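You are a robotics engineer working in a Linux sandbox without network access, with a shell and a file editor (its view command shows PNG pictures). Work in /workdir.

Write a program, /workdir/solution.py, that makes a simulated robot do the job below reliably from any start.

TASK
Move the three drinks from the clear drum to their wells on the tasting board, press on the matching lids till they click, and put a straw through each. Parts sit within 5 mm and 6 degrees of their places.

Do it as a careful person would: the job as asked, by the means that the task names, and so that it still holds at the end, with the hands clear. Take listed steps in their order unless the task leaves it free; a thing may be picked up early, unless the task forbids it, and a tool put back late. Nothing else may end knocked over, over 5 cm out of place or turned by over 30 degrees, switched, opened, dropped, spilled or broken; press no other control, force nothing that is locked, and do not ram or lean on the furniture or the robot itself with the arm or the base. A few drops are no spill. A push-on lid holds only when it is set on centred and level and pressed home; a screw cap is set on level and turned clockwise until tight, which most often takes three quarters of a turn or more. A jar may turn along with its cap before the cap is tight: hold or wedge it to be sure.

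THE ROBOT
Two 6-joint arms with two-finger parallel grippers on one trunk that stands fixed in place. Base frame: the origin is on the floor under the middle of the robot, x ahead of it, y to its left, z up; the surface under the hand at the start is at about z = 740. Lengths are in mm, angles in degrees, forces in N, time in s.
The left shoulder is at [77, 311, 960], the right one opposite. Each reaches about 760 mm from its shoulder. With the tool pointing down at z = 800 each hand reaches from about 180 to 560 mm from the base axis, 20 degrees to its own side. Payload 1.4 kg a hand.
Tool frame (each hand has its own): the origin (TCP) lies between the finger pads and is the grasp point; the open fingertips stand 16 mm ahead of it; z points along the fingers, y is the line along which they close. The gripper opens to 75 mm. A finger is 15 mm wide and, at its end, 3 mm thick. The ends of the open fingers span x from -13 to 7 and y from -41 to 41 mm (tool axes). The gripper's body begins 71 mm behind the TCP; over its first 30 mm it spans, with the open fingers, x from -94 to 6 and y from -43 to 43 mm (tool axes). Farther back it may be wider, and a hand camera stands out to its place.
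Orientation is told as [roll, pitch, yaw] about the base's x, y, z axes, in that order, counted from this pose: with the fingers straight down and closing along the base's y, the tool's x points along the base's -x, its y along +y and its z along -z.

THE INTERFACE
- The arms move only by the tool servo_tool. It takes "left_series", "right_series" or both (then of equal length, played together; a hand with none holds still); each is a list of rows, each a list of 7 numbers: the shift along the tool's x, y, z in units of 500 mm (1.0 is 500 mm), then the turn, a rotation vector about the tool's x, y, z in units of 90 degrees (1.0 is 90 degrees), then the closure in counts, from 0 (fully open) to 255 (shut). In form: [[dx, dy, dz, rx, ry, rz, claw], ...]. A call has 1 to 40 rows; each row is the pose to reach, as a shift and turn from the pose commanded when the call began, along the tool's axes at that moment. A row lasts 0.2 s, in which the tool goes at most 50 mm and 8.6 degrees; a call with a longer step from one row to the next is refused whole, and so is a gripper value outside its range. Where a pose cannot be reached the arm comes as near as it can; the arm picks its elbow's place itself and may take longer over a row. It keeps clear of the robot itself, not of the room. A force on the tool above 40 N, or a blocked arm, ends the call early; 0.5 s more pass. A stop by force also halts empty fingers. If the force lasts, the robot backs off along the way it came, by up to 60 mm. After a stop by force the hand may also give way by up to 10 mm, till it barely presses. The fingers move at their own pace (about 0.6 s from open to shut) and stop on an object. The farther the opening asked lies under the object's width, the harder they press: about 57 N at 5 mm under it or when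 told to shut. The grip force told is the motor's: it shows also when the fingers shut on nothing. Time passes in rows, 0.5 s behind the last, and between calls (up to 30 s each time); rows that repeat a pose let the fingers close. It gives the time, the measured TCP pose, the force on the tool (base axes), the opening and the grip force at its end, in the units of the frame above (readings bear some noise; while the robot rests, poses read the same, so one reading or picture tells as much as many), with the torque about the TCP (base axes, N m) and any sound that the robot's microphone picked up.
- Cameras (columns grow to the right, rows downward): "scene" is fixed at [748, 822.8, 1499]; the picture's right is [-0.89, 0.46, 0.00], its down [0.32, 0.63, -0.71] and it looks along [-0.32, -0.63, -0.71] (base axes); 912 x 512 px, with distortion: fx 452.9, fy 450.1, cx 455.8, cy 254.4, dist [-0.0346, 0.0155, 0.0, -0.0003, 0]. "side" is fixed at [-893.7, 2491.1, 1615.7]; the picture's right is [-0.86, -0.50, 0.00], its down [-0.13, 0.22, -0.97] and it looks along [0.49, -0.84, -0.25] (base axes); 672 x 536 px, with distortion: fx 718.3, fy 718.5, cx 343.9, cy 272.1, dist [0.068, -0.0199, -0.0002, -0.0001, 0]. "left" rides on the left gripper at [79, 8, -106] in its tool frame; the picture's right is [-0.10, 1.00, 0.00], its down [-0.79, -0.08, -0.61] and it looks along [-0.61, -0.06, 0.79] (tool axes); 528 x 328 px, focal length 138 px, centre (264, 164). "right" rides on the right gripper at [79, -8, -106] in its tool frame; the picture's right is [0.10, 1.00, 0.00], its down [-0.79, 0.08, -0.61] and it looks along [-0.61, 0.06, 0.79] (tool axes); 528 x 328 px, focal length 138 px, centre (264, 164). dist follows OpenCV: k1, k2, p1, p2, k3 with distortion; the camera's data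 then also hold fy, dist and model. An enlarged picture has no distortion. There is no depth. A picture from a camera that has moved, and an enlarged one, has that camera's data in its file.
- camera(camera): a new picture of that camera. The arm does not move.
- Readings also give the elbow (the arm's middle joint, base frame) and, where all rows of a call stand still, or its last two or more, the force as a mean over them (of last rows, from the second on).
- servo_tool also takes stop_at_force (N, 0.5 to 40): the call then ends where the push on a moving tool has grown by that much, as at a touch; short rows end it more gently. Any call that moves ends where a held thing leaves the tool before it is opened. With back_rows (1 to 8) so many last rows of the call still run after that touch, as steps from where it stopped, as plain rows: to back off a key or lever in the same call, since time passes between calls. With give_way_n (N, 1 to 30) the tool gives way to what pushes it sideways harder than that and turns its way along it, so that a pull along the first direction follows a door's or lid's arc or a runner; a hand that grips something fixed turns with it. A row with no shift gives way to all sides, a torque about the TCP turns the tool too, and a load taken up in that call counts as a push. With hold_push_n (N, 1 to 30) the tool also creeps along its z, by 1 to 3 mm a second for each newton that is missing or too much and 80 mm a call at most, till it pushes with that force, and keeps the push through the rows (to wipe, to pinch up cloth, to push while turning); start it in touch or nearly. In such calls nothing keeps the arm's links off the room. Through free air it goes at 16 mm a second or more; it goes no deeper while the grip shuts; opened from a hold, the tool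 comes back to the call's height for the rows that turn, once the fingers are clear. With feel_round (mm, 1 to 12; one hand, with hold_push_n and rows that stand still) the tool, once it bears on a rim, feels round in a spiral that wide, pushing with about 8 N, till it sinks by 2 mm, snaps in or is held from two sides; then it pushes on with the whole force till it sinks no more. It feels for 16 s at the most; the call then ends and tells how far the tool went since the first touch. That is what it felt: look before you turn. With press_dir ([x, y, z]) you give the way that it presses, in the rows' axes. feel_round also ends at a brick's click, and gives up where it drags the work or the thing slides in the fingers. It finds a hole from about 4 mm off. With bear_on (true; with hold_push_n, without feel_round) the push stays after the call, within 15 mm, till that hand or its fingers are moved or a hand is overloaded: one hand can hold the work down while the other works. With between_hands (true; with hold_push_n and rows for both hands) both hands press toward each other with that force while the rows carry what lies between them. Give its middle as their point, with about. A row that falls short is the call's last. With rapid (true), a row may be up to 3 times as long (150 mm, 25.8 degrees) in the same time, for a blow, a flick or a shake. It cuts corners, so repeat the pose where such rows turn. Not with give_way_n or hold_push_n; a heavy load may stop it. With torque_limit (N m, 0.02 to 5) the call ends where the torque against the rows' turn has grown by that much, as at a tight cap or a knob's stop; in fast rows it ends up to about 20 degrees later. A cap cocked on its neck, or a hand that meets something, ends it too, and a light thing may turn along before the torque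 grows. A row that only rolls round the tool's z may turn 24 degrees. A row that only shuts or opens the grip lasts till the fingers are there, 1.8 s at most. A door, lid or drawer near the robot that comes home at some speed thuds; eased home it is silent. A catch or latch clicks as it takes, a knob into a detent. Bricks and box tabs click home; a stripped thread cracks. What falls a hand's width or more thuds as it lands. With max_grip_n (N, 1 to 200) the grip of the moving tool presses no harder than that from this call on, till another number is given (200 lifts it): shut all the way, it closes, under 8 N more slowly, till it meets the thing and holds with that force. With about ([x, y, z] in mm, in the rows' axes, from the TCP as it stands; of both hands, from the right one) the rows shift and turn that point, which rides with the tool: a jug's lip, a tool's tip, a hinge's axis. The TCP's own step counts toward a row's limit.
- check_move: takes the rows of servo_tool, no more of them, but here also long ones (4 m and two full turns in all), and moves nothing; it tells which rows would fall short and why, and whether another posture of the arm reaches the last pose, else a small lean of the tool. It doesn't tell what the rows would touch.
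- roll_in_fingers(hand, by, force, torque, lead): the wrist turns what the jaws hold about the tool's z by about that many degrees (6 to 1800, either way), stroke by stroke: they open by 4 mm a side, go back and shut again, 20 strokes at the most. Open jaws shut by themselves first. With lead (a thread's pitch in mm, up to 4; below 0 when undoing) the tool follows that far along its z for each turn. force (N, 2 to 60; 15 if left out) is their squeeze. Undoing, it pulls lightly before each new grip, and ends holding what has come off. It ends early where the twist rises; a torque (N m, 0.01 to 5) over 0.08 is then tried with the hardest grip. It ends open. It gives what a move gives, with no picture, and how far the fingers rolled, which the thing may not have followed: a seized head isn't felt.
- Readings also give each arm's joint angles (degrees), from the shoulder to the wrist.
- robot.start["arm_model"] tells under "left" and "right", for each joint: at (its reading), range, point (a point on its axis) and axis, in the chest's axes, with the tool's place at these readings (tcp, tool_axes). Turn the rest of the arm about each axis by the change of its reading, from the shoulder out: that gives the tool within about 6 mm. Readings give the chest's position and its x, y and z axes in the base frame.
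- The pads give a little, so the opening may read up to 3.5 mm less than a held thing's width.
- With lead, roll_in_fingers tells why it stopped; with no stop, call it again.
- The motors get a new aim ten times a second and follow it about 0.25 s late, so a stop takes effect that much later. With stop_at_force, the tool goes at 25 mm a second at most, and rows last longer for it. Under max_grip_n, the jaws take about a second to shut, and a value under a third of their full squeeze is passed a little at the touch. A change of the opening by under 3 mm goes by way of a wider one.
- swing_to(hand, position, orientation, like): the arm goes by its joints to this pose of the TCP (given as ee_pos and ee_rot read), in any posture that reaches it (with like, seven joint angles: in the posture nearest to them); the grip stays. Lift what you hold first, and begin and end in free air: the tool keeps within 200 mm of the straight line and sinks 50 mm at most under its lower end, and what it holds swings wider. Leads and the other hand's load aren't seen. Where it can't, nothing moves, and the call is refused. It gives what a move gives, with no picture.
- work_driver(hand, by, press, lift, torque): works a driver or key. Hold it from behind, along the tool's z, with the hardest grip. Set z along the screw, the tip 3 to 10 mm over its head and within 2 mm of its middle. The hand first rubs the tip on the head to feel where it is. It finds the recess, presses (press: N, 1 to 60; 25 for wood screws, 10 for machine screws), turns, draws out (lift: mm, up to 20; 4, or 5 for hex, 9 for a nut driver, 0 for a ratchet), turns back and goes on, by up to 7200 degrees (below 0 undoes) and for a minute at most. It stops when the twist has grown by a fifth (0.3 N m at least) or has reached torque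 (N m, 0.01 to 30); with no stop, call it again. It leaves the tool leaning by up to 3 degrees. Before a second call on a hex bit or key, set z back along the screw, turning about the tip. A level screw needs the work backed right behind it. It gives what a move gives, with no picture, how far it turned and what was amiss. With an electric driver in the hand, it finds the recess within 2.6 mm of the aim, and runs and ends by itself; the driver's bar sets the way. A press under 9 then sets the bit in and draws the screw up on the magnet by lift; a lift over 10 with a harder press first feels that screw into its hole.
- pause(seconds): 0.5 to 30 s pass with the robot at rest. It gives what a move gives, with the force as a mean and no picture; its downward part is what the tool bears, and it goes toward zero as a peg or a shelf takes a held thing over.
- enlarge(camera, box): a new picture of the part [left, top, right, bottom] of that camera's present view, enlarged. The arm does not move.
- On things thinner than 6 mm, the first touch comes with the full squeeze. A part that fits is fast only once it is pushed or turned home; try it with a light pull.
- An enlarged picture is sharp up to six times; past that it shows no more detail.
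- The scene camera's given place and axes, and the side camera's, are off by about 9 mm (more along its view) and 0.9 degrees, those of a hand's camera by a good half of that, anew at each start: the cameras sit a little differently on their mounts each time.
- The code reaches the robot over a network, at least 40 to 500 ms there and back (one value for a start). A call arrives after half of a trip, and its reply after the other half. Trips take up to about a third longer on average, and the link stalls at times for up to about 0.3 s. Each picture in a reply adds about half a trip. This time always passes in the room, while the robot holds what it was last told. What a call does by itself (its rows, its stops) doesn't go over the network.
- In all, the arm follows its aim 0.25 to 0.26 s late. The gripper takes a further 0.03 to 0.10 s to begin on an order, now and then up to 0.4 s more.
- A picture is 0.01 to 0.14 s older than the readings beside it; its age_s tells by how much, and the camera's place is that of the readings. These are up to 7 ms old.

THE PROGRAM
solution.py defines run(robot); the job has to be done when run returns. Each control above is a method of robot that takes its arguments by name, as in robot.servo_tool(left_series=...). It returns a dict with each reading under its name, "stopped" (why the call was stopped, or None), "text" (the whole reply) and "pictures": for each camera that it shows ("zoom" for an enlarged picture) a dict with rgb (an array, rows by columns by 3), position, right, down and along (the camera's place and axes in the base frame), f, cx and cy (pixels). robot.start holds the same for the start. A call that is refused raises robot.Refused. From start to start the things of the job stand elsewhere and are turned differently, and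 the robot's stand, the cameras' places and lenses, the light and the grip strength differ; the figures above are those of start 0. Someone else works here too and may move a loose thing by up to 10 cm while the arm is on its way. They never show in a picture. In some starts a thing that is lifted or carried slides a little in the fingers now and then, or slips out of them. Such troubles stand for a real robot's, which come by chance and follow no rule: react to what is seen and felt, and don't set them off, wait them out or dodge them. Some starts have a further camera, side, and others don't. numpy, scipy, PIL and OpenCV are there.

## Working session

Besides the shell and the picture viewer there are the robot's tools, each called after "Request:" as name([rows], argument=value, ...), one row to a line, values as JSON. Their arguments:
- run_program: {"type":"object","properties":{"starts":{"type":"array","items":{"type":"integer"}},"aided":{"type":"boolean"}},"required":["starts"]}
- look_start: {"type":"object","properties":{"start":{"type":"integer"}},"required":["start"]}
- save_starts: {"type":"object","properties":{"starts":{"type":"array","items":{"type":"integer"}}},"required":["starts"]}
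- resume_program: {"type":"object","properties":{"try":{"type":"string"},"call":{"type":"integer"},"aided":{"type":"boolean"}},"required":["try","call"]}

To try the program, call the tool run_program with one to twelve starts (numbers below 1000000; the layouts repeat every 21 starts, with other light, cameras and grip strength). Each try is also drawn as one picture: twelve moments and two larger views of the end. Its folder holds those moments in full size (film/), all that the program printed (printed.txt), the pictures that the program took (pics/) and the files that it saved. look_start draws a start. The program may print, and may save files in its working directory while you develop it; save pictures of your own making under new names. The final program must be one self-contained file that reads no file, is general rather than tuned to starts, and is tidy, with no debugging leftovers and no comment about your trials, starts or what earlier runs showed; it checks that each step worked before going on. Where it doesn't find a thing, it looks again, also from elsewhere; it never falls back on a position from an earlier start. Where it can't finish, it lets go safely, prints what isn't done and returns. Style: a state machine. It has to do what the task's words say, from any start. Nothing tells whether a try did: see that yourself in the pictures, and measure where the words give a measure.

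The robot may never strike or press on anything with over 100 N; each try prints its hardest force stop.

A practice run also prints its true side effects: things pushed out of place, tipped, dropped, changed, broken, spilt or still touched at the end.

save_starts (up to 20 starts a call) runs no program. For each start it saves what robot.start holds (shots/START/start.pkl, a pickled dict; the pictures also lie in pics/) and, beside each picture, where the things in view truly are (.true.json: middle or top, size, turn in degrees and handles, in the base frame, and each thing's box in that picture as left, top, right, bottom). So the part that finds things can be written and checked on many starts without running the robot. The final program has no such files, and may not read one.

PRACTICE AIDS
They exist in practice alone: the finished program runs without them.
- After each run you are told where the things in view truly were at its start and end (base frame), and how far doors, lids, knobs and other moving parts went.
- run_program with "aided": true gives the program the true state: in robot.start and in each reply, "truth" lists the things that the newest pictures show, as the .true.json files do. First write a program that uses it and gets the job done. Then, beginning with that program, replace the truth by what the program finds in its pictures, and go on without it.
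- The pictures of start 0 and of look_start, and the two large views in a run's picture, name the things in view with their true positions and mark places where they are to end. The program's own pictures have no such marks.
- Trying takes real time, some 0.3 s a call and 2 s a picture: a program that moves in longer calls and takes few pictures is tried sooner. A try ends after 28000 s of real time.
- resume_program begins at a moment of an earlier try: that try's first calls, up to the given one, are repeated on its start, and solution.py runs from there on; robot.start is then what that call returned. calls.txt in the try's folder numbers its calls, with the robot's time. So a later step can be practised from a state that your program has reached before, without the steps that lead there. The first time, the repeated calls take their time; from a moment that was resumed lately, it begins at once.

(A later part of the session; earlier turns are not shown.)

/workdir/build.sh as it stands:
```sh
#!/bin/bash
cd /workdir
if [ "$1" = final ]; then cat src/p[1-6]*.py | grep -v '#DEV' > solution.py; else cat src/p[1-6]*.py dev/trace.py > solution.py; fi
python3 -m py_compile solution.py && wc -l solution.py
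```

```bash
cd /workdir && cat src/p5_plan.py src/p6_job.py
```

```text
# ---------------------------------------------------------------- planning

TILTS, SWINGS = np.arange(-12, 73, 6.0), np.arange(-104, 105, 13.0)
# For each loose part: how far over its grip the empty hand waits, how far the part rises to be clear of its
# place, and how far over its target it arrives.
HOVER = {"cup": 45.0, "lid": 30.0, "straw": 45.0}
LIFT = {"cup": 45.0, "lid": 30.0, "straw": 60.0}
ENTRY = {"cup": 45.0, "lid": 25.0, "straw": 115.0}

# What brings a pose on the way within reach: first a little more tilt, then a pull toward the shoulder.
LEANS = np.array([pose(turn=(0, -1.5 * min(k, 7), 0)) for k in range(40)])
PULLS = 4.0 * np.maximum(np.arange(40) - 7, 0)

# A move's cost grows with awkward postures and narrow gaps. Under EASY no better move is sought. The others are
# added for setting a part down on the way, for a pinch, and for a pick like one that has failed.
EASY, REGRIP, PINCH, FAILED = 4.0, 1.5, 6.0, 3.0

# A way to hold a part: the point of the tool that goes to its pivot, the fingers' lean to the side, their
# opening before and in the hold, and their force.
Grip = collections.namedtuple("Grip", "point cant opening width force")
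GRIPS = {"cup": Grip((-4, 0, -6), 0, 75.0, 55.5, 20), "lid": Grip((2, 0, 10), 0, 50.0, 32.0, 40),
         "straw": Grip((-1, 0, 4), 0, 28.0, 6.0, 40)}
# Where the fingers have no room round a cup, they pinch its wall, above the drink.
PINCHES = [Grip((0, 28.5 * side, 10), 6 * side, 18.0, 5.5, 40) for side in (-1, 1)]
LEEWAY = 5.0  # how much of the safety margin a pinch may use up

Move = collections.namedtuple("Move", "cost arm thing grip target tilt pick_yaw place_yaw final")


def grip_point(grip, tilt):
    """Fingers that lie nearly level take a part near their tips, to reach farther."""
    return np.maximum(grip.point, (-np.inf, -np.inf, np.interp(tilt, (54, 72), (-6, 8))))


def grip_pose(thing, grip, place, yaw, tilt, height=0.0):
    frame = pose(place + thing.pivot + UP * height, UP * yaw) @ pose(turn=(grip.cant, 0, 0))
    return frame @ tool_pose(np.zeros(3), 0, tilt, grip_point(grip, tilt))


def rest_pose(arm):
    return tool_pose((240, 290 * arm.side, 1050), 0, 22)


def load_balls(move):
    """Balls that fill a part, in the frame of the tool that holds it upright."""
    points, radius = {"cup": (np.vstack([circles((9, 12), (12, 35), (14, 58), (16, 78), count=6)]), 15),
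                      "lid": (circles((25, 4), count=10), 8),
                      "straw": (grid([0], [0], range(0, 130, 12)), 6)}[move.thing.kind]
    tool = grip_pose(move.thing, move.grip, np.zeros(3), 0, move.tilt)
    return np.c_[carry(inverse(tool), points), np.full(len(points), radius)]


class Planner:
    """Chooses the arm, the grip and the way for a move, clear of everything on and round the table."""

    def __init__(self, scene):
        self.scene = scene
        self.failed = []  # the moves whose pick has not worked

    def gaps(self, arm, tools, balls, ignored=()):
        """For each obstacle, its least distance from the balls at each tool pose."""
        scene = self.scene
        centres = np.einsum("...ij,bj->...bi", tools[..., :3, :3], balls[:, :3]) + tools[..., None, :3, 3]
        radii = balls[:, 3] + 0.02 * np.linalg.norm(balls[:, :3], axis=1)
        gaps = [centres[..., 2] - TABLE, trunk_gap(centres)]
        for thing in scene.known(*ignored):
            if not thing.holder and scene.gap(thing, tools[..., :3, 3]).min() < 260:
                gaps.append(scene.gap(thing, centres) - {"leaflet": 6, "drum": 3}.get(thing.kind, 0))
        if scene.block.anchor is not None:
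            gaps.append((WALLS - carry(inverse(scene.where(scene.block)), centres)[..., :2]).min(-1))
        for other in scene.arms:
            if other is not arm:
                local = carry(inverse(rest_pose(other)), centres)
                gaps.append(corner_gap(abs(local[..., 0] + 12) - 130, abs(local[..., 1]) - 75, local[..., 2] - 16))
        return (np.array(gaps) - radii).min(-1)

    def attitudes(self, arm, thing, grip, place, rise, tilts=TILTS, careful=True):
        """The yaws to try for holding a thing at a place, and the cost of each at each tilt."""
        outward = place - LINKS[0] * (1, arm.side, 1)
        yaws = np.degrees(np.arctan2(outward[1], outward[0])) + (SWINGS if careful else np.zeros(1))
        tools = np.array([[grip_pose(thing, grip, place, yaw, tilt) for yaw in yaws] for tilt in tilts])
        column = np.array([pose(UP * height) @ tools for height in np.linspace(0, rise + 8, 4)])
        joints = arm.solve(column)
        room, stretch = joint_room(joints).min(0), ramp(joints[..., 2].min(0), 60, 38)
        cost = 0.025 * abs(tilts - 24)[:, None] + ((yaws - yaws.mean()) / 55) ** 2 + 2 * ramp(room, 14, 0) ** 2 + 5 * stretch ** 2
        cost[room < 0] = np.inf
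        able = np.isfinite(cost)
        if careful and able.any():
            ignored = [thing, self.scene.cups[thing.colour]] if thing.kind == "lid" and place[2] > TABLE + 50 else [thing]
            balls = np.unique(np.vstack([hand_balls(opening, arm.side) for opening in (grip.opening, grip.width + 4)]), axis=0)
            gaps = self.gaps(arm, column[:, able], balls, ignored).min(1)
            crowding = 5 * (np.maximum(1 - gaps / 20, 0) ** 3).sum(0)
            cost[able] += np.where(gaps.min(0) > -LEEWAY * (grip in PINCHES), crowding, np.inf)
        return yaws, cost

    def route(self, arm, start, goal, opening, move=None, need=10):
        """Tool poses, one for a row, that lead up, across and down to the goal; None if there is no way.

        With a move, its part is in the hand.
        """
        balls = np.vstack([hand_balls(opening, arm.side), *([load_balls(move)] if move else [])])
        shift, turn = goal[:3, 3] - start[:3, 3], turn_of(inverse(start) @ goal)
        shoulder = LINKS[0] * (1, arm.side, 1)
        best = need, None
        for height in np.arange(min(start[2, 3], goal[2, 3]), 1090, 20):
            rises = [max(height - end[2, 3], 0) for end in (start, goal)]
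            up, down = ([shifted(end, UP * z) for z in np.linspace(0, rise, 1 + int(np.ceil(rise / 18)))]
                        for end, rise in zip((start, goal), rises))
            for bow in (0, 70, 140):
                count = 3 + int(max((np.linalg.norm(shift) + bow) / 26, np.linalg.norm(turn) / 4.5))
                shares = np.linspace(0, 1, count)[1:-1]
                shares -= 0.08 * np.sin(2 * np.pi * shares)
                across = [shifted(up[-1] @ pose(turn=k * turn), k * (down[-1] - up[-1])[:3, 3]) for k in shares]
                tools = np.array(up + across + down[::-1])
                inward = (shoulder - tools[:, :3, 3]) * (1, 1, 0)
                pulls = PULLS[:, None] + np.pad(bow * np.sin(np.pi * shares), (len(up), len(down)))
                options = tools @ LEANS[:, None]
                options[..., :3, 3] += pulls[..., None] * inward / np.linalg.norm(inward, axis=1)[:, None]
                able = joint_room(arm.solve(options)) > -1
                able[0, 0] = True
                if not able.any(0).all() or not able[0, -1]:
                    continue
                tools = options[able.argmax(0), np.arange(len(tools))]
                gaps = self.gaps(arm, tools, balls, [move and move.thing]).min(0)
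                away = [np.linalg.norm((tools - end)[:, :2, 3], axis=1) for end in (start, goal)]
                excused = (gaps > gaps[0] - 3 + 0.3 * away[0]) | (gaps > gaps[-1] - 3 + 0.3 * away[1])
                excused |= (gaps > 3) & (np.minimum(*away) < 1)
                least = gaps[~excused].min(initial=99)
                if least > 22:
                    return tools[1:]
                if least > best[0]:
                    best = least, tools[1:]
        return best[1]

    def blocked_end(self, move, source):
        """The end of a move, 0 for the pick and 1 for the place, that the arm cannot get to, or None."""
        arm, kind, opening = move.arm, move.thing.kind, move.grip.opening
        pick, place = (grip_pose(move.thing, move.grip, *end, move.tilt)
                       for end in ((source, move.pick_yaw), (move.target, move.place_yaw)))
        ways = [self.route(arm, rest_pose(arm), shifted(end, UP * HOVER[kind]), opening) for end in (pick, place)]
        across = self.route(arm, shifted(pick, UP * LIFT[kind]), shifted(place, UP * ENTRY[kind]), opening, move)
        if any(way is None for way in (*ways, across)):
            return int(ways[1] is None)
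        ways = [[*way[np.linspace(0, len(way) - 1, 11, dtype=int)]] for way in (*ways, across)]
        ends = [[shifted(end, (-6, 0, -8)), end] for end in (pick, place)]
        tools = np.array(ways[0] + ends[0] + ways[2] + ends[1] + ways[1][::-1])
        reached = arm.reached(tools)
        return None if reached == len(tools) else int(reached > len(tools) / 2)

    def direct(self, thing, grip, source, target, final):
        """The best move that takes a thing from one place to another in one grip."""
        arms = self.scene.arms

        def options(place, rise):
            return map(np.array, zip(*(self.attitudes(arm, thing, grip, place, rise) for arm in arms)))
        picks, pick_cost = options(source, LIFT[thing.kind])
        places, place_cost = options(target, ENTRY[thing.kind])
        for move in self.failed:
            if (move.thing, move.grip) == (thing, grip):
                side = arms.index(move.arm)
                pick_cost[side] += FAILED * ramp(abs(picks[side] - move.pick_yaw), 39, 0)
        for _ in range(30):
            cost = pick_cost[..., None] + place_cost[..., None, :] + PINCH * (grip in PINCHES)
            side, tilt, *swings = np.unravel_index(cost.argmin(), cost.shape)
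            if not np.isfinite(cost.min()):
                break
            yaws = picks[side, swings[0]], places[side, swings[1]]
            move = Move(cost.min(), arms[side], thing, grip, target, TILTS[tilt], *yaws, final)
            end = self.blocked_end(move, source)
            if end is None:
                return move
            (pick_cost, place_cost)[end][side, tilt, swings[end]] = np.inf
        return None

    def free_places(self, thing):
        """Places where a thing may be set down for a while, with the room that each has round it."""
        scene = self.scene
        if thing.kind == "straw":
            places = np.reshape(scene.free_holes(thing), (-1, 3))
            return places, np.full(len(places), np.inf)
        places = carry(scene.where(scene.block), grid(np.arange(-780, 250, 25), np.arange(-140, 200, 25), [0]))
        room = np.min([scene.gap(other, places + height * UP) for other in scene.known(thing) for height in (4, 80)], axis=0)
        return places[room > 45], room[room > 45]

    def plan(self, thing, grip, target):
        """The next move of a thing toward its target: straight there, or to a place where it can be gripped anew."""
        source = self.scene.where(thing)[:3, 3]
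        best = self.direct(thing, grip, source, target, True)
        if best and best.cost < EASY:
            return best

        def ease(place):
            return np.array([self.attitudes(arm, thing, grip, place, ENTRY[thing.kind], careful=False)[1]
                             for arm in self.scene.arms])
        ends = ease(source), ease(target)
        places, room = self.free_places(thing)
        costs = np.array([sum((end + middle).min() for end in ends) for middle in map(ease, places)]) + 4 * ramp(room, 90, 45)
        costs[np.linalg.norm(places - source, axis=1) < 30] = np.inf
        for _ in range(8):
            if not np.isfinite(costs).any():
                break
            place = places[costs.argmin()]
            costs[np.linalg.norm(places - place, axis=1) < 40] = np.inf
            first = self.direct(thing, grip, source, place, False)
            second = first and self.direct(thing, GRIPS[thing.kind], place, target, True)
            if second and (best is None or first.cost + second.cost + REGRIP < best.cost):
                best = first._replace(cost=first.cost + second.cost + REGRIP)
        return best

    def onward(self, move, target=None):
        """The move for a thing that is in the hand already: to a target if it can be, or else to a free place."""
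        arm, thing = move.arm, move.thing
        places, room = self.free_places(thing)
        order = np.argsort(np.linalg.norm(places - arm.tool()[:3, 3], axis=1) - 3 * np.minimum(room, 90))
        for place in [target] * (target is not None) + list(places[order[:60]]):
            yaws, cost = self.attitudes(arm, thing, move.grip, place, ENTRY[thing.kind], np.array([move.tilt]))
            goal = grip_pose(thing, move.grip, place, yaws[cost.argmin()], move.tilt, ENTRY[thing.kind])
            if np.isfinite(cost.min()) and self.route(arm, arm.tool(), goal, arm.opening, move, 4) is not None:
                return move._replace(target=place, place_yaw=yaws[cost.argmin()], final=place is target)
        raise Trouble(f"there is no place to set the {thing.name} down")


# ---------------------------------------------------------------- the job

WEIGHT = {"cup": 1.2, "lid": 0.1, "straw": 0.1}
# How high a part sits over the floor of its well.
SEAT = {"cup": 0.0, "lid": LID_SEAT, "straw": STRAW_SEAT}
# For each thing that takes a part: how far its mouth lies over that part's seat.
MOUTH = {"board": BOARD_TOP - WELL_FLOOR, "cup": CUP_TOP - LID_SEAT, "lid": LID_SEAT + LID_TOP - STRAW_SEAT,
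         "block": BLOCK_TOP - BLOCK_HOLES[0][2]}
# Where the left hand's camera looks over the table from: the tool's place, yaw and tilt.
LOOKOUTS = [((370, 130, 1060), -8, 38), ((400, 400, 1050), 15, 35), ((480, 200, 1040), -20, 50), ((300, 200, 1040), -20, 10)]
TRIES = 6


def missing_in(seen):
    """The things that were in view in some of these looks, but found in none."""
    return {thing for thing in seen[0] if {result[thing] for result in seen} - {None} == {False}}


class Job:
    """The state machine. Each state is a method that does one step, checks it and returns the next state."""

    def __init__(self, robot):
        self.robot, self.scene = robot, Scene(robot)
        self.planner = Planner(self.scene)
        self.calibrated = set()
        self.placed = {}
        self.failures = collections.Counter()
        self.move = self.colour = None

    def run(self):
        state = self.survey
        while state:
            try:
                state = state()
            except (Trouble, self.robot.Refused) as trouble:
                print(f"{state.__name__}: {trouble}")
                self.note_trouble()  #DEV
                thing = self.move and self.move.thing
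                self.failures[thing] += 1
                left = 2 * TRIES - self.failures[thing]
                state = self.recover if left > 0 else self.give_up if left > -TRIES else None
        self.report()

    # ---- what the states share

    def travel(self, arm, goal, loaded=False):
        tools = self.planner.route(arm, arm.tool(), goal, arm.opening, self.move if loaded else None, need=2)
        if tools is None:
            raise Trouble(f"there is no clear way for the {arm.name} hand")
        arm.follow(arm.solve(tools))

    def rest(self, arm):
        if np.linalg.norm((arm.tool() - rest_pose(arm))[:3, 3]) > 40:
            self.travel(arm, rest_pose(arm))

    def seat(self, kind, colour):
        """Where a part's underside belongs, and the thing that it goes on."""
        scene = self.scene
        if kind == "cup":
            return carry(scene.where(scene.board), WELLS[colour]), scene.board
        under = (scene.cups if kind == "lid" else scene.lids)[colour]
        return scene.where(under)[:3, 3] + UP * (SEAT[kind] - SEAT[under.kind]), under

    def options(self, kind, seats, grips):
        """The moves that take parts of a kind toward these seats, with the seats' colours, up to the first easy one."""
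        options = []
        for colour in sorted(seats, key=lambda colour: -np.linalg.norm(seats[colour])):
            things = [thing for thing in self.scene.known(*self.placed.values())
                      if thing.kind == kind and thing.colour in (None, colour) and self.failures[thing] < TRIES]
            moves = [self.planner.plan(thing, grip, seats[colour]) for thing in things for grip in grips]
            options += [(move, colour) for move in moves if move]
            if any(move.cost < EASY for move, _ in options):
                break
        return options

    def target(self):
        """Where the present move ends, and on what; on nothing means on the table."""
        if self.move.final:
            return self.seat(self.move.thing.kind, self.colour)
        return self.move.target, self.scene.block if self.move.thing.kind == "straw" else None

    def offset(self):
        """Where the part's underside is, from its target."""
        return self.scene.where(self.move.thing)[:3, 3] - self.target()[0]

    def grip_goal(self, height=0.0):
        """The tool pose at a height over the grip on the part, and the point of the tool that grips."""
        move, thing = self.move, self.move.thing
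        place = carry(self.scene.where(thing), thing.pivot) - thing.pivot
        return grip_pose(thing, move.grip, place, move.pick_yaw, move.tilt, height), grip_point(move.grip, move.tilt)

    def held_goal(self, height=0.0):
        """The tool pose that holds the part upright at a height over its target, and the part's foot in the tool."""
        move = self.move
        tool, part = move.arm.tool(), self.scene.where(move.thing)
        foot = (inverse(tool) @ part)[:3, 3]
        goal = pose(turn=np.degrees(np.cross(part[:3, 2], UP))) @ tool
        goal = pose(turn=UP * wrap(move.place_yaw - np.degrees(np.arctan2(-goal[0, 1], goal[1, 1])))) @ goal
        return shifted(goal, self.target()[0] + UP * height - carry(goal, foot)), foot

    def holding(self):
        return abs(self.move.arm.opening - self.move.grip.width) < 4

    def watch(self, things, overhead=False):
        """Looks at things from the hand, and from overhead too if that is asked for or the hand misses one.

        Returns those that are missing.
        """
        scene = self.scene
        seen = [scene.look(scene.cameras[self.move.arm], things)]
        if overhead or not all(map(seen[0].get, things)):
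            seen.append(scene.look(scene.overhead, things))
        return missing_in(seen)

    def watch_part(self, *others, overhead=False):
        """Looks at the part and at other things, which all have to be there."""
        thing = self.move.thing
        missing = self.watch([*others, thing], overhead)
        if thing in missing or thing.holder and not self.holding():
            raise Trouble(f"the {thing.name} is not where it should be")
        for other in others:
            if missing >= set(other.stack()[:2]):
                raise Trouble(f"the {other.name} is not where it should be")

    def close_in(self, look, aim, height, slack):
        """Looks and corrects till the tool is poised at a height over the pose that aim gives. Returns its height."""
        arm = self.move.arm
        for count in range(8):
            look()
            goal, point = aim()
            if arm.poise(goal, point, height, slack + 0.2 * count):
                return carry(arm.tool(), point)[2] - carry(goal, point)[2]
        raise Trouble(f"the {arm.name} hand does not settle")

    def report(self):
        missing = [f"the {DRINKS[colour]} drink's {kind}" for kind in SEAT for colour in COLOURS if (kind, colour) not in self.placed]
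        print(f"Not done: {', '.join(missing)}." if missing else "Done: three drinks in their wells, with lids and straws.")

    # ---- states

    def survey(self):
        """Looks over the table from several places and finds all that is not known."""
        scene, self.move = self.scene, None
        views = [] if scene.known() else [scene.view(camera) for camera in scene.cameras.values()]

        def look_from(arm):
            if arm not in self.calibrated and scene.calibrate(arm):
                self.calibrated.add(arm)
            views.append(scene.view(scene.cameras[arm]))
            scene.seek_straws(scene.cameras[arm])
        for arm in scene.arms:
            self.rest(arm)
            look_from(arm)
        views.insert(0, scene.view(scene.overhead, grid((150, 850), (-550, 650), (TABLE, 900))))
        for place, yaw, tilt in LOOKOUTS:
            for arm in scene.arms:
                self.travel(arm, tool_pose(np.multiply(place, (1, arm.side, 1)), yaw * arm.side, tilt))
                look_from(arm)
                self.rest(arm)
            if scene.complete(views) and len(self.calibrated) == len(scene.arms):
                break
        return self.choose if {scene.board, scene.block} <= set(scene.known()) else self.finish

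    def choose(self):
        """Plans the next move: all cups, then all lids, then all straws, and of each the far one first."""
        scene, self.move = self.scene, None
        for arm in scene.arms:
            self.rest(arm)
        for under, kind in zip([None, *SEAT], SEAT):
            seats = {colour: self.seat(kind, colour)[0] for colour in COLOURS
                     if (kind, colour) not in self.placed and (not under or (under, colour) in self.placed)}
            options = self.options(kind, seats, [GRIPS[kind]])
            if kind == "cup" and all(move.cost > PINCH for move, _ in options):
                options += self.options(kind, seats, PINCHES)
            if options:
                self.move, self.colour = min(options, key=lambda option: option[0].cost)
                return self.reach
        return self.finish

    def reach(self):
        """Takes the open hand over the part, and plans anew if anything has been moved meanwhile."""
        arm, thing, opening = self.move.arm, self.move.thing, self.move.grip.opening
        arm.reset_aim()
        if abs(arm.opening - opening) > 3:
            arm.grip(opening)
        self.travel(arm, self.grip_goal(HOVER[thing.kind])[0])
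        return self.choose if self.scene.review(arm) else self.grasp

    def grasp(self):
        """Lowers the fingers round the part, shuts them and lifts it."""
        scene, arm, thing = self.scene, self.move.arm, self.move.thing
        stop = 6.0 if thing.kind == "lid" else 0.0
        for height in (HOVER[thing.kind] - 15, stop):
            self.watch_part()
            arm.glide(self.grip_goal(height)[0])
        height = self.close_in(lambda: self.watch([thing]), self.grip_goal, stop, 1.3)
        if stop:
            arm.touch_down(self.grip_goal()[1], height)
            self.watch([thing])
        arm.grip(0, self.move.grip.force)
        if not self.holding():
            raise Trouble(f"the fingers missed the {thing.name}")
        tool = arm.tool()
        pivot = carry(inverse(tool) @ scene.where(thing), thing.pivot)
        pivot[1] = self.move.grip.point[1]
        scene.put(thing, pose(carry(tool, pivot) - thing.pivot, UP * self.move.pick_yaw), GRIPPED, holder=arm)
        arm.weight, arm.clicked = WEIGHT[thing.kind], False
        arm.glide(shifted(tool, UP * LIFT[thing.kind]), free=False)
        self.watch_part()
        return self.bring

    def bring(self):
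        """Carries the part over its target, and goes on to the target's new place if that has been moved."""
        arm, thing = self.move.arm, self.move.thing
        self.travel(arm, self.held_goal(ENTRY[thing.kind])[0], loaded=True)
        if self.scene.review(arm):
            return self.redirect
        return self.enter if self.target()[1] and self.failures[thing] < TRIES + 3 else self.put_aside

    def redirect(self):
        """Plans the way on for the part in the hand: to its seat, or aside once it has failed too often."""
        thing, upright = self.move.thing, self.held_goal()[0]
        move = self.move._replace(tilt=np.degrees(np.arctan2(-upright[2, 0], -upright[2, 2])))
        self.move = self.planner.onward(move, self.seat(thing.kind, self.colour)[0] if self.failures[thing] < TRIES else None)
        return self.bring

    def put_aside(self):
        arm = self.move.arm
        arm.glide(self.held_goal(6)[0])
        arm.touch_down(self.held_goal()[1], self.offset()[2] + 1)
        return self.let_go

    def enter(self):
        """Lines the part up and lowers it into the mouth of what it goes on."""
        arm, thing, support = self.move.arm, self.move.thing, self.target()[1]
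        mouth, lid = MOUTH[support.kind], thing.kind == "lid"
        height = self.close_in(lambda: self.watch_part(support, overhead=True), lambda: self.held_goal(mouth - 1), 10, 0.9)
        arm.touch_down(self.held_goal()[1], height if lid else height + 5)
        self.watch_part(support, overhead=True)
        aside, above = np.linalg.norm(self.offset()[:2]), self.offset()[2] - mouth
        if not (arm.clicked or aside < 2.8 and above < 2 if lid else aside < 4.5 and above < -2.5):
            raise Trouble(f"the {thing.name} has not found its way in")
        return self.press if lid else self.sink

    def sink(self):
        """Takes a cup or a straw down to its seat, centred."""
        arm, thing, support = self.move.arm, self.move.thing, self.target()[1]
        arm.glide(self.held_goal(4)[0], free=False)
        height = self.close_in(lambda: self.watch_part(support), self.held_goal, 4, 2.2)
        arm.touch_down(self.held_goal()[1], height)
        self.watch_part(support)
        if self.offset()[2] > 3.5:
            raise Trouble(f"the {thing.name} has not gone all the way down")
        return self.let_go

    def press(self):
        """Presses the lid, harder each time, till it clicks. The cup may shift in its well meanwhile."""
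        arm = self.move.arm
        self.scene.belief.fade(self.target()[1], 1, [1.5, 1.5, 0, 0.3, 0.3, 0])
        for force in (6, 18, 24, 30):
            if not arm.clicked:
                arm.press(force, self.held_goal()[1])
        if not arm.clicked:
            raise Trouble(f"the {self.move.thing.name} has not clicked")
        return self.let_go

    def let_go(self):
        """Opens the fingers and lifts them off. A lid that has clicked is never pulled at again."""
        arm, thing = self.move.arm, self.move.thing
        place, support = self.target()
        if arm.clicked and thing.kind == "lid":
            self.placed["lid", self.colour] = thing
        self.scene.put(thing, pose(place + self.offset() * (1, 1, 0)), [2, 2, 2, 2, 2, 0], base=support)
        arm.release(self.move.grip.opening)
        arm.glide(shifted(arm.tool(), UP * HOVER[thing.kind]))
        return self.check

    def check(self):
        """Measures, with the hand clear, whether the part sits at its target."""
        scene, thing = self.scene, self.move.thing
        seen = [scene.look(scene.cameras[self.move.arm], thing.stack()[:2])]
        self.rest(self.move.arm)
        seen.append(scene.look(scene.overhead, thing.stack()))
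        part, (place, support) = scene.where(thing), self.target()
        miss = carry(part, thing.pivot / 2) - thing.pivot / 2 - place
        self.note_check(thing, miss, lean_of(part))  #DEV
        if not any(result[thing] for result in seen) or missing_in(seen) & set(thing.stack()[:2]):
            raise Trouble(f"the {thing.name} is not where it should be")
        if self.move.final and (np.linalg.norm(miss) > 4.5 or lean_of(part) > 5):
            raise Trouble(f"the {thing.name} does not sit as it should")
        scene.put(thing, pose(place + miss * (1, 1, 0)), [0.6, 0.6, 0.3, 0.2, 0.2, 0], base=support)
        if self.move.final:
            self.placed[thing.kind, self.colour] = thing
        else:
            self.failures[thing] += 1
        return self.choose

    def recover(self):
        """Backs the hand off. A part that is still held is brought again; any other is sought and fetched anew."""
        if not self.move:
            return self.survey
        arm, thing = self.move.arm, self.move.thing
        if thing.holder and thing.kind == "lid" and arm.clicked:
            return self.let_go
        if thing.holder and self.holding():
            arm.weight = WEIGHT[thing.kind]
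            arm.glide(shifted(arm.tool(), UP * np.clip(ENTRY[thing.kind] - self.offset()[2], 0, ENTRY[thing.kind])), free=False)
            self.watch([thing], overhead=True)
            return self.redirect
        self.planner.failed.append(self.move)
        arm.release(self.move.grip.opening)
        self.rest(arm)
        if thing.holder or not thing.base:
            thing.anchor = thing.holder = None
        return self.survey

    def give_up(self):
        """Sets a part that is still held down where it is, and lifts the open hand off."""
        if self.move and self.move.thing.holder:
            arm, thing = self.move.arm, self.move.thing
            arm.touch_down(self.held_goal()[1], self.scene.drop(thing))
            arm.release(self.move.grip.opening)
            thing.anchor = thing.holder = None
            arm.glide(shifted(arm.tool(), UP * HOVER[thing.kind]))
        return self.choose if self.move else self.finish

    def finish(self):
        """Takes the hands clear and looks whether all that was placed is still there."""
        scene, self.move = self.scene, None
        for arm in scene.arms:
            self.rest(arm)
        if self.placed:
            cameras = scene.overhead, *scene.cameras.values()
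            missing = missing_in([scene.look(camera, self.placed.values()) for camera in cameras])
            self.placed = {seat: thing for seat, thing in self.placed.items() if thing not in missing}


def run(robot):
    Job(robot).run()
```

```bash
cd /workdir && cat src/p2_view.py src/p3_arm.py
```

```text
# ---------------------------------------------------------------- pictures

CELL = 4.0


def white_of(rgb):
    """The colour of the light surfaces that fill most of a wide picture."""
    pixels = rgb[::3, ::3].reshape(-1, 3).astype(np.float32)
    high = pixels.max(1)
    pale = pixels[(pixels.min(1) > 0.55 * high) & (high < 250) & (high > 70)]
    if len(pale) < 100:
        return np.full(3, 200, np.float32)
    return np.median(pale[pale.sum(1) >= np.percentile(pale.sum(1), 60)], axis=0)


def sample(image, spots):
    """The image's values at picture coordinates of any shape."""
    x = np.clip(spots[..., 0] - 0.5, 0, image.shape[1] - 1.001)
    y = np.clip(spots[..., 1] - 0.5, 0, image.shape[0] - 1.001)
    i, j = y.astype(int), x.astype(int)
    a, b = (y - i, x - j) if image.ndim == 2 else ((y - i)[..., None], (x - j)[..., None])
    return ((1 - a) * ((1 - b) * image[i, j] + b * image[i, j + 1])
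            + a * ((1 - b) * image[i + 1, j] + b * image[i + 1, j + 1]))


class View:
    """One picture, with a map for each hue that tells how well each pixel fits it."""

    def __init__(self, camera, picture, balls):
        self.camera, self.stance, self.balls = camera, camera.stance(), balls
        self.focal, self.centre = picture["f"], np.array([picture["cx"], picture["cy"]])
        self.rgb = np.asarray(picture["rgb"], np.float32) / camera.white
        self.light = self.rgb ** 1.8
        self.size = np.array(self.rgb.shape[1::-1])
        hue, saturation, value = cv2.split(cv2.cvtColor(cv2.GaussianBlur(self.rgb, (0, 0), 0.7), cv2.COLOR_RGB2HSV))
        hue = (hue + 90) % 360 - 90
        coloured = ramp(saturation * value, 0.04, 0.09)
        wood = ramp(saturation, 0.25, 0.42) * ramp(abs(hue - 35), 21, 14) * ramp(saturation * value, 0.08, 0.16)
        self.maps = {
            "red": ramp(saturation, 0.18, 0.42) * ramp(abs(hue), 22, 14) * coloured,
            "green": ramp(saturation, 0.12, 0.35) * ramp(abs(hue - 125), 62, 42) * coloured,
            "orange": wood * (0.35 + 0.65 * ramp(saturation, 0.58, 0.92) * ramp(value, 0.35, 0.55)),
            "amber": wood * saturation ** 4,
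            "wood": wood,
            "black": ramp(np.sqrt(value), 0.67, 0.28),
            "grey": ramp(value, 0.75, 0.4),
        }

    def project(self, points):
        """Picture coordinates of points given in the camera's frame."""
        return points[..., :2] / np.maximum(points[..., 2:], 1) * self.focal + self.centre

    def shows(self, spots, margin=2):
        return np.all((spots > margin) & (spots < self.size - margin), axis=-1)

    def votes(self, thing, origin, size, turns, taken):
        """How well the thing's marks fit on a grid of places that begins at origin, for each turn."""
        back = inverse(self.stance())
        lens = np.array([(self.focal, 0, self.centre[0] - 0.5), (0, self.focal, self.centre[1] - 0.5), (0, 0, 1)])
        out = np.zeros((len(turns), *size), np.float32)
        for points, hue, weight in thing.marks:
            image = self.maps[hue].copy()
            for corners, other in taken:
                corners = carry(back, corners)
                if (other == hue or {other, hue} == {"wood", "orange"}) and corners[:, 2].min() > 20:
                    cv2.fillConvexPoly(image, cv2.convexHull(self.project(corners).astype(np.int32)), 0)
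            image *= weight / len(points)
            for layer, turn in zip(out, turns):
                for point in carry(back, carry(pose(origin, UP * turn), points)):
                    warp = lens @ np.c_[back[:3, 1] * CELL, back[:3, 0] * CELL, point]
                    layer += cv2.warpPerspective(image, warp, size[::-1], flags=cv2.INTER_LINEAR | cv2.WARP_INVERSE_MAP)
        return np.maximum(out, 0)


class Outline:
    """Points on the edges that a thing shows in a view, with their outward normals."""

    def __init__(self, view, thing, seen_as):
        self.view, self.seen_as = view, seen_as
        self.evenness = 0.5 if thing.kind == "straw" else 0.75  # under 1, more of the points go to the round ends
        squashed = thing.kind == "cup" and thing.holder and thing.holder.opening > FULL_OPENING / 2
        shape = (1, CUP_SQUASH if squashed else 1, 1)
        pieces = [piece for piece in (self._piece(points * shape, hue) for points, hue in thing.parts) if piece]
        self.points, self.normals, self.hues = np.zeros((0, 3)), np.zeros((0, 2)), np.zeros(0, "U8")
        for points, normals, hue, hull in pieces:
            spots = view.project(carry(seen_as, points))
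            keep = np.ones(len(points), bool)
            for _, _, other_hue, other in pieces:
                if other is not hull and other_hue == hue:
                    keep &= [cv2.pointPolygonTest(other, tuple(spot), True) < -1.5 for spot in spots.tolist()]
            self._add(points[keep], normals[keep], hue)
        if thing.kind == "cup" and pieces:
            self._add(*self._brim(circles(SLEEVE[1], count=72) * shape), "amber" if thing.colour == "orange" else thing.colour)
        self.scale = view.focal / max(np.median(carry(seen_as, self.points)[:, 2]), 40) if pieces else 1.0

    def _add(self, points, normals, hue):
        self.points, self.normals = np.vstack([self.points, points]), np.vstack([self.normals, normals])
        self.hues = np.r_[self.hues, np.full(len(points), hue)]

    def _brim(self, points):
        """The near upper edge of a cup's sleeve, which tells how the cup leans."""
        rays = inverse(self.seen_as)[:3, 3] - points
        points = points[(rays * points)[:, :2].sum(1) > 0.35 * SLEEVE[1][0] * np.linalg.norm(rays, axis=1)]
        runs = np.subtract(*(self.view.project(carry(self.seen_as @ pose(turn=UP * turn), points)) for turn in (1, -1)))
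        return points, np.c_[runs[:, 1], -runs[:, 0]] / (np.linalg.norm(runs, axis=1)[:, None] + 1e-9)

    def _piece(self, points, hue, count=90):
        points = points[carry(self.seen_as, points)[:, 2] > 20]
        if len(points) < 4:
            return None
        spots = self.view.project(carry(self.seen_as, points)).astype(np.float32)
        order = cv2.convexHull(spots, returnPoints=False)[:, 0]
        corners, hull = points[order], spots[order]
        sides, runs = np.roll(corners, -1, 0) - corners, np.roll(hull, -1, 0) - hull
        ends = np.r_[0, np.cumsum(np.linalg.norm(sides, axis=1) ** self.evenness)]
        along = np.interp((np.arange(count) + 0.5) / count * ends[-1], ends, np.arange(len(ends)))
        side = along.astype(int)
        normals = np.c_[runs[side, 1], -runs[side, 0]] / (np.linalg.norm(runs[side], axis=1)[:, None] + 1e-9)
        return corners[side] + sides[side] * (along - side)[:, None], normals, hue, hull

    def keep(self, which):
        self.points, self.normals, self.hues = self.points[which], self.normals[which], self.hues[which]

    def spots(self, shifts=np.zeros(3)):
        """Where the points lie in the picture, after each of the shifts along the camera's axes."""
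        return self.view.project(carry(self.seen_as, self.points) + shifts[..., None, :])

    def _fits(self, spots):
        """How well the pixels at spots (..., point, 2) fit their points' hues."""
        out = np.zeros(spots.shape[:-1])
        for hue in set(self.hues):
            out[..., self.hues == hue] = sample(self.view.maps[hue], spots[..., self.hues == hue, :])
        return out

    def scores(self, shifts, width):
        """For each shift, how clearly the thing's hue lies inside the outline and not outside."""
        if not len(self.points):
            return np.zeros(len(shifts))
        spots, step = self.spots(shifts), self.normals * max(width * self.scale, 1.3)
        return ((self._fits(spots - step) - self._fits(spots + step)) * self.view.shows(spots)).mean(-1)

    def edges(self, shift, span):
        """The edge found near each point, within span pixels, and whether there is one."""
        steps = np.arange(-span - 3, span + 3.1, 0.25)
        rows = np.arange(len(self.points))
        lines = self.spots(shift) + steps[:, None, None] * self.normals
        fall = -4 * gaussian_filter1d(self._fits(lines), 3, axis=0, order=1, mode="nearest")
        rough = np.argmax(fall * np.maximum(1 - 0.6 * (steps / span) ** 2, 0)[:, None], axis=0)
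        colours = sample(self.view.light, lines) @ np.array([[0.3, 0.3, 0.1], [0.59, -0.3, 0.1], [0.11, 0, -0.2]])
        change = colours[np.minimum(rough + 6, len(steps) - 1), rows] - colours[np.maximum(rough - 6, 0), rows]
        slope = (gaussian_filter1d(colours, 2.5, axis=0, order=1, mode="nearest") * change).sum(-1)
        slope *= abs(steps[:, None] - steps[rough]) <= 2.25
        weight = np.maximum(slope - 0.7 * slope.max(0), 0) + 1e-12
        found = self.spots(shift) + self.normals * (steps @ weight / weight.sum(0))[:, None]
        return found, (fall[rough, rows] > 0.05) & self.view.shows(found, 3)


# ---------------------------------------------------------------- estimation

class Belief:
    """A joint Gaussian over named blocks of numbers: poses of things, errors of arms and cameras."""

    def __init__(self):
        self.mean, self.cov, self.slots = np.zeros(0), np.zeros((0, 0)), {}

    def reset(self, key, spread):
        if key not in self.slots:
            self.slots[key] = len(self.mean) + np.arange(len(spread))
            self.mean, self.cov = np.pad(self.mean, (0, len(spread))), np.pad(self.cov, (0, len(spread)))
        self.fade(key, 0, spread)

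    def fade(self, key, keep, spread):
        """Keeps a share of what is known about a block and adds fresh doubt."""
        slot = self.slots[key]
        self.mean[slot] *= keep
        self.cov[slot] *= keep
        self.cov[:, slot] *= keep
        self.cov[slot, slot] += np.square(spread)

    def copy(self):
        return self.mean.copy(), self.cov.copy(), dict(self.slots)

    def restore(self, saved):
        self.mean, self.cov, self.slots = (part.copy() for part in saved)

    def get(self, key, mean=None):
        return (self.mean if mean is None else mean)[self.slots[key]]

    def pose(self, key, mean=None):
        values = self.get(key, mean)
        return pose(values[:3], values[3:])

    def slopes(self, function, mean, keys):
        """How the pose that function gives moves, as a twist in its outer frame, with these blocks."""
        back, out = inverse(function(mean)), np.zeros((6, len(mean)))
        for k in np.unique(np.concatenate([self.slots[key] for key in keys])):
            nudged = mean.copy()
            nudged[k] += 0.01
            step = function(nudged) @ back
            out[:, k] = np.r_[step[:3, 3], step[2, 1], step[0, 2], step[1, 0]] / 0.01
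        return out

    def updated(self, slopes, information, evidence):
        """Mean, covariance and surprise after a measurement of a twist, given in information form."""
        cross = self.cov @ slopes.T
        gain = np.linalg.inv(np.eye(6) + information @ slopes @ cross)
        pull = gain @ evidence
        cov = self.cov - cross @ gain @ information @ cross.T
        return self.mean + cross @ pull, (cov + cov.T) / 2, float(pull @ slopes @ cross @ pull)


# ---------------------------------------------------------------- arms

LINKS = np.array([(60, 300, 960), (20, 0, 0), (0, 0, 264), (-60, 0, 245), (0, 0, 74), (0, 0, 0), (44, 0, 166.3)])
AXES = np.eye(3)[[2, 1, 1, 1, 0, 2]]
# The joints' ranges for planning, and for the aims: an aim beyond its range would shift the commanded pose.
LIMITS = np.array([(-135, -80, 28, -84, -80, -112), (135, 110, 166, 84, 80, 112)], float)
AIM_LIMITS = np.array([(-146, -86, 22, -86.7, -86, -116), (146, 116, 173, 86.7, 86, 116)])
LIMIT_SLACK = 3.0
LIGHT_PUSH = 3.5
STIFFNESS = np.radians([80e3, 80e3, 80e3, 10e3, 10e3, 10e3])
# How far a joint's aim leads it against its friction: when it bears nothing, and more for each N m on it.
FRICTION, FRICTION_PER_LOAD, LEAD_PER_LOAD = np.array([0.45, 0.55, 0.5, 1.25, 1.05, 0.85]), 0.135, -0.045
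# A tap of one row begins to move a joint at a multiple of its friction, and moves it by a share of the rest.
TAP_ONSET, TAP_GAIN = 1.5, 0.6
# How far a joint truly lies from its reading for each N m of weight on it.
SAG = np.array([0, 0.07, 0.2, 0.2, 0, 0])
MASSES = (0, 1.5, 1.0, 0.45, 0.4, 0.7)


class Trouble(Exception):
    """A step did not go as planned."""


def link_poses(side, joints):
    """The frames of the six joints and, last, of the tool."""
    out = [np.eye(4)]
    for link, turn in zip(LINKS * (1, side, 1), [*(AXES * np.asarray(joints)[:, None]), (0, 0, 0)]):
        out.append(out[-1] @ pose(link, turn))
    return np.array(out[1:])


def joints_for(side, tools):
    """The joint angles for tool poses; a pose out of reach gives an elbow angle beyond its limit."""
    wrist = tools[..., :3, 3] - tools[..., :3, :3] @ LINKS[6] - LINKS[0] * (1, side, 1)
    yaw = np.arctan2(wrist[..., 1], wrist[..., 0])
    cos, sin = np.cos(yaw)[..., None], np.sin(yaw)[..., None]
    out, across = cos * tools[..., 0, :] + sin * tools[..., 1, :], cos * tools[..., 1, :] - sin * tools[..., 0, :]
    pitch = np.arctan2(out[..., 2], tools[..., 2, 2]) % (2 * np.pi)
    offset, upper, fore, hand = np.linalg.norm(LINKS[1:5], axis=1)
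    x = np.hypot(wrist[..., 0], wrist[..., 1]) - offset - hand * np.sin(pitch)
    z = wrist[..., 2] - hand * np.cos(pitch)
    bend = np.arccos(np.clip((x * x + z * z - upper ** 2 - fore ** 2) / (2 * upper * fore), -1, 1))
    shoulder = np.arctan2(x, z) - np.arctan2(fore * np.sin(bend), upper + fore * np.cos(bend))
    elbow = bend - np.arctan2(LINKS[3, 0], LINKS[3, 2])
    return np.degrees(np.stack([yaw, shoulder, elbow, pitch - shoulder - elbow,
                                -np.arcsin(np.clip(across[..., 2], -1, 1)),
                                np.arctan2(across[..., 0], across[..., 1])], axis=-1))


def joint_room(joints):
    return np.minimum(joints - LIMITS[0], LIMITS[1] - joints).min(-1)


def levers(links, point):
    """How a point that rides on the arm moves for each radian of each joint."""
    return np.cross(np.einsum("kij,kj->ki", links[:6, :3, :3], AXES), point - links[:6, :3, 3])


def loads(links):
    """The torque, in N m, that the arm's weight puts on each joint."""
    middles = (links[:-1, :3, 3] + links[1:, :3, 3]) / 2
    return -0.00981 * sum(mass * levers(links, middles[k])[:, 2] * (np.arange(6) <= k) for k, mass in enumerate(MASSES))


class Arm:
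    """Drives one soft arm and keeps the estimate of where its tool truly is."""

    def __init__(self, robot, name, belief):
        self.robot, self.name, self.side, self.belief = robot, name, SIDES[name], belief
        spreads = {"base": [6, 6, 5, 0.3, 0.3, 0.3], "zero": [1.4] * 6, "sag": [0, 0.05, 0.1, 0.2, 0.2, 0],
                   "wander": WANDER}
        self.keys = [(name, part) for part in spreads]
        for part, spread in spreads.items():
            belief.reset((name, part), spread)
        self.joints = np.zeros(6)
        self.read(robot.start)
        self.aim = self.joints.copy()
        self.extra_lead, self.extra_tap = np.zeros((2, 6)), np.zeros((2, 6))  # learnt, for each way of each joint
        self.claw = 0.0
        self.weight = 0.0  # what the tool bears; below 0, what it pushes down with
        self.clicked = False

    def read(self, reply):
        roll, pitch, yaw = reply[self.name + "_ee_rot"]
        told = pose(reply[self.name + "_ee_pos"], (0, 0, yaw))
        for turn in ((0, pitch, 0), (roll, 0, 0), (0, 180, 0)):
            told = told @ pose(turn=turn)
        dials = np.array(reply[self.name + "_joint angles"])[[0, 1, 3, 4, 5, 6]] - (0, 0, 0, 0, 90, 0)
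        dials[[0, 4, 5]] *= -self.side
        joints = np.clip((joints_for(self.side, told) + dials) / 2, dials - 0.04, dials + 0.04)
        keep = np.exp(-0.02 - np.linalg.norm(joints - self.joints) / 25)
        self.belief.fade((self.name, "wander"), keep, WANDER * np.sqrt(1 - keep ** 2))
        self.joints, self.links = joints, link_poses(self.side, joints)
        self.load = loads(self.links)
        self.opening = reply[self.name + "_grip_width"]
        self.reply = reply

    def stance(self):
        """A function that gives, from the belief's mean, the true pose of the tool as it stands now."""
        joints, load = self.joints, self.load
        base, zero, sag, wander = self.keys

        def tool(mean=None):
            true = joints + self.belief.get(zero, mean) + (SAG + self.belief.get(sag, mean)) * load
            return self.belief.pose(base, mean) @ link_poses(self.side, true)[-1] @ self.belief.pose(wander, mean)
        return tool

    def tool(self):
        return self.stance()()

    def solve(self, tools):
        """The readings at which the tool truly stands at these poses."""
        base, zero, sag, wander = self.keys
        true = joints_for(self.side, inverse(self.belief.pose(base)) @ tools @ inverse(self.belief.pose(wander)))
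        return true - self.belief.get(zero) - (SAG + self.belief.get(sag)) * self.load

    def series(self, aims):
        """The argument of a call that has these joint aims for its rows."""
        back = inverse(link_poses(self.side, self.aim)[-1])
        steps = [back @ link_poses(self.side, aim)[-1] for aim in aims]
        return {self.name + "_series": [np.r_[step[:3, 3] / 500, turn_of(step) / 90, self.claw].tolist() for step in steps]}

    def reached(self, tools):
        """How many of these poses, one after the other, the robot says it would reach."""
        short = re.search(r"fall short: rows? (\d+)", self.robot.check_move(**self.series(self.solve(tools)))["text"])
        return int(short[1]) - 1 if short else len(tools)

    def send(self, aims, **options):
        """Plays joint aims as rows, halving the steps that are too long for a row."""
        rows, waiting = [self.aim], list(np.clip(aims, *AIM_LIMITS))
        while waiting:
            step = inverse(link_poses(self.side, rows[-1])[-1]) @ link_poses(self.side, waiting[0])[-1]
            if np.linalg.norm(step[:3, 3]) > 49 or np.linalg.norm(turn_of(step)) > 8.4:
                waiting.insert(0, (waiting[0] + rows[-1]) / 2)
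            else:
                rows.append(waiting.pop(0))
        for first in range(1, len(rows), 40):
            batch = rows[first:first + 40]
            self.read(self.robot.servo_tool(**self.series(batch), **options))
            self.aim = batch[-1]
            self.clicked |= any(sound in self.reply["text"] for sound in ("click", "snap"))
            if self.reply["stopped"]:
                self.aim = self.joints
                raise Trouble(self.reply["stopped"])

    def reset_aim(self):
        """Makes the measured pose the commanded one, which a row that falls short shifts unseen."""
        joints, (place, turn, like) = self.joints, (self.reply[self.name + key] for key in ("_ee_pos", "_ee_rot", "_joint angles"))
        with contextlib.suppress(self.robot.Refused):
            self.read(self.robot.swing_to(hand=self.name, position=place, orientation=turn, like=like))
            self.aim = joints

    def levers(self, point):
        return levers(self.links, carry(self.links[-1], point))

    def resting(self, joints):
        """The aims that hold the joints unstrained at these readings, and the friction there."""
        links = link_poses(self.side, joints)
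        load = loads(links)
        aims = joints + LEAD_PER_LOAD * load + self.weight * levers(links, links[-1, :3, 3])[:, 2] / STIFFNESS
        return aims, FRICTION + FRICTION_PER_LOAD * abs(load)

    def follow(self, path, free=True):
        """Takes the joints along a path of readings, leading each against its friction, and lets them rest.

        Tells whether they have arrived. A free path is one on which the tool is not meant to touch anything.
        """
        aims, last, way, travel = [], self.joints, np.zeros(6), np.zeros(6)
        for joints in path:
            step = np.where(abs(joints - last) > 0.05, joints - last, 0)
            travel = np.where(step * way < 0, 0, travel) + abs(step)
            way = np.where(step != 0, np.sign(step), way)
            for place in [last + step] if aims else [last, last + step]:
                rest, friction = self.resting(place)
                aims.append(rest + way * (friction + np.where(way < 0, *self.extra_lead)))
            last = last + step
        self.send([*aims, aims[-1], aims[-1], self.resting(last)[0]])
        arrived = abs(last - self.joints).max() <= 2
        short = np.clip((last - self.joints) * way, -0.6, 0.6) * (travel > 0.8) * (free and arrived)
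        self.extra_lead = np.clip(self.extra_lead + 0.25 * short * [way < 0, way > 0], -0.6, 1)
        self.extra_tap *= np.where(travel > 3, 0.8, 1)
        if free and not arrived:
            self.reset_aim()
        return arrived

    def tap(self, step):
        """Moves joints by less than they would jump under a steady pull."""
        before, way = self.joints, np.sign(step)
        rest, friction = self.resting(before)
        self.send([rest, rest + way * (TAP_ONSET * friction + np.where(way < 0, *self.extra_tap)) + step / TAP_GAIN, rest])
        short = abs(step) - (self.joints - before) * way
        self.extra_tap = np.clip(self.extra_tap + short * [way < 0, way > 0], -1.5, 1.5)

    def glide(self, tool, free=True):
        """A straight, slow move, as far as the arm can reach."""
        start = self.tool()
        shift, turn = tool[:3, 3] - start[:3, 3], turn_of(inverse(start) @ tool)
        shares = np.linspace(0, 1, 2 + int(max(np.linalg.norm(shift) / 9, np.linalg.norm(turn) / 3)))[1:]
        path = self.solve(np.array([shifted(start @ pose(turn=k * turn), k * shift) for k in shares]))
        least = min(joint_room(self.joints), -LIMIT_SLACK)
        self.follow([self.joints, *itertools.takewhile(lambda joints: joint_room(joints) > least, path)], free)

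    def poise(self, tool, point, height, slack):
        """Brings a point of the tool to a height from which the shoulder alone can lower it to its goal.

        Tells whether it was there already, within the slack.
        """
        goal = self.solve(tool)
        if joint_room(goal) < -LIMIT_SLACK:
            raise Trouble(f"the {self.name} hand cannot reach that pose")
        links = link_poses(self.side, goal)
        goal[1] += np.degrees(height / levers(links, carry(links[-1], point))[1, 2])
        held_up = 0
        for count in range(9):
            step, effect = goal - self.joints, np.radians(self.levers(point))
            effect[:, :2] -= np.outer(effect[:, 2], effect[1, :2] / effect[1, 2])
            miss, fine = step @ effect, np.zeros(6)
            lean = np.hypot(step[1:4].sum() - miss[2] / effect[1, 2], step[4])
            if count == 0 and max(np.linalg.norm(miss[:2]), abs(miss[2]) - 2, lean - 0.8) < slack:
                return True
            if np.linalg.norm(miss) > 6 or lean > 1.3 + 0.3 * count:
                held_up += not self.follow(np.linspace(self.joints, goal, 2 + int(abs(step).max() / 1.5))[1:])
                if held_up > 2:
                    raise Trouble(f"the {self.name} hand is held up")
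                continue
            if abs(miss[2]) > 2.5:
                fine[1] = miss[2] / effect[1, 2]
            elif np.linalg.norm(miss[:2]) > 0.55:
                across = 0 if abs(miss @ effect[0]) > 2.2 * np.linalg.norm(effect[0]) else 4
                fine[[3, across]] = np.linalg.solve(effect[[3, across], :2].T, miss[:2])
                fine *= abs(fine) * np.linalg.norm(effect[:, :2], axis=1) > 0.3
            if not fine.any():
                break
            self.tap(fine)
        return False

    def lower(self, point, depth):
        """Lowers a point of the tool by the shoulder alone, while friction holds the other joints."""
        step = np.eye(6)[1] * np.degrees(-depth / self.levers(point)[1, 2])
        self.follow(np.linspace(self.joints, self.joints + step, 2 + int(abs(depth) / 5))[1:], free=False)

    def touch_down(self, point, height):
        """Lowers a point of the tool onto what lies about this far under it."""
        floor = carry(self.tool(), point)[2] - height
        for count in range(3):
            before = carry(self.tool(), point)[2]
            self.lower(point, max(before - floor, 0) + 3 - count * np.radians(0.5) * self.levers(point)[1, 2])
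            after = carry(self.tool(), point)[2]
            if after < floor + 0.5 or after > before - 0.5:
                break

    def press(self, force, point):
        """Pushes down on what a point of the tool already touches, and eases off to a light push that stays."""
        self.weight = -LIGHT_PUSH
        rest, friction = self.resting(self.joints)
        lead = (LIGHT_PUSH - force) * self.levers(point)[:, 2] / STIFFNESS
        shares = [0, 0.15, 0.3, 0.5, 0.75, 1, 1, 1, 0.8, 0.6, 0.4, 0.2, 0.1]
        self.send([*(rest + friction * (0, 1, 0.4, 0, 0, 0) + share * lead for share in shares), rest])

    def release(self, opening):
        """Opens the fingers without lifting them: a push stays till they are open."""
        self.weight = min(self.weight, 0.0)
        self.grip(opening)
        self.weight = 0.0

    def grip(self, opening, force=200):
        self.claw = float(np.clip(255 * (1 - opening / FULL_OPENING), 0, 255))
        self.send([self.resting(self.joints)[0]] * (4 if opening else 8), max_grip_n=force)
```

```bash
cd /workdir && ./build.sh && cat sum.sh
```

```text
1687 solution.py
#!/bin/bash
for d in /workdir/runs/$1_*; do echo "== $(basename $d): $(grep -c . $d/trace.txt) lines; $(grep '^REACH' $d/trace.txt | sed -E 's/.* ([a-z]+)->([a-z])[a-z]* (.)[a-z]* tilt ([0-9]+).*cost ([0-9.]+) final (.).*/\1-\2 \3\4 \5\6/' | sed 's/T$//; s/F$/*/; s/cup-/c/; s/lid-/l/; s/straw-/s/' | tr '\n' '|')"
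grep -E 'TEXT|PRINT' $d/trace.txt | grep -v 'heard: snap$' | grep -vE 'head pan, tilt: [^/]*$' | cut -c1-260; done
```

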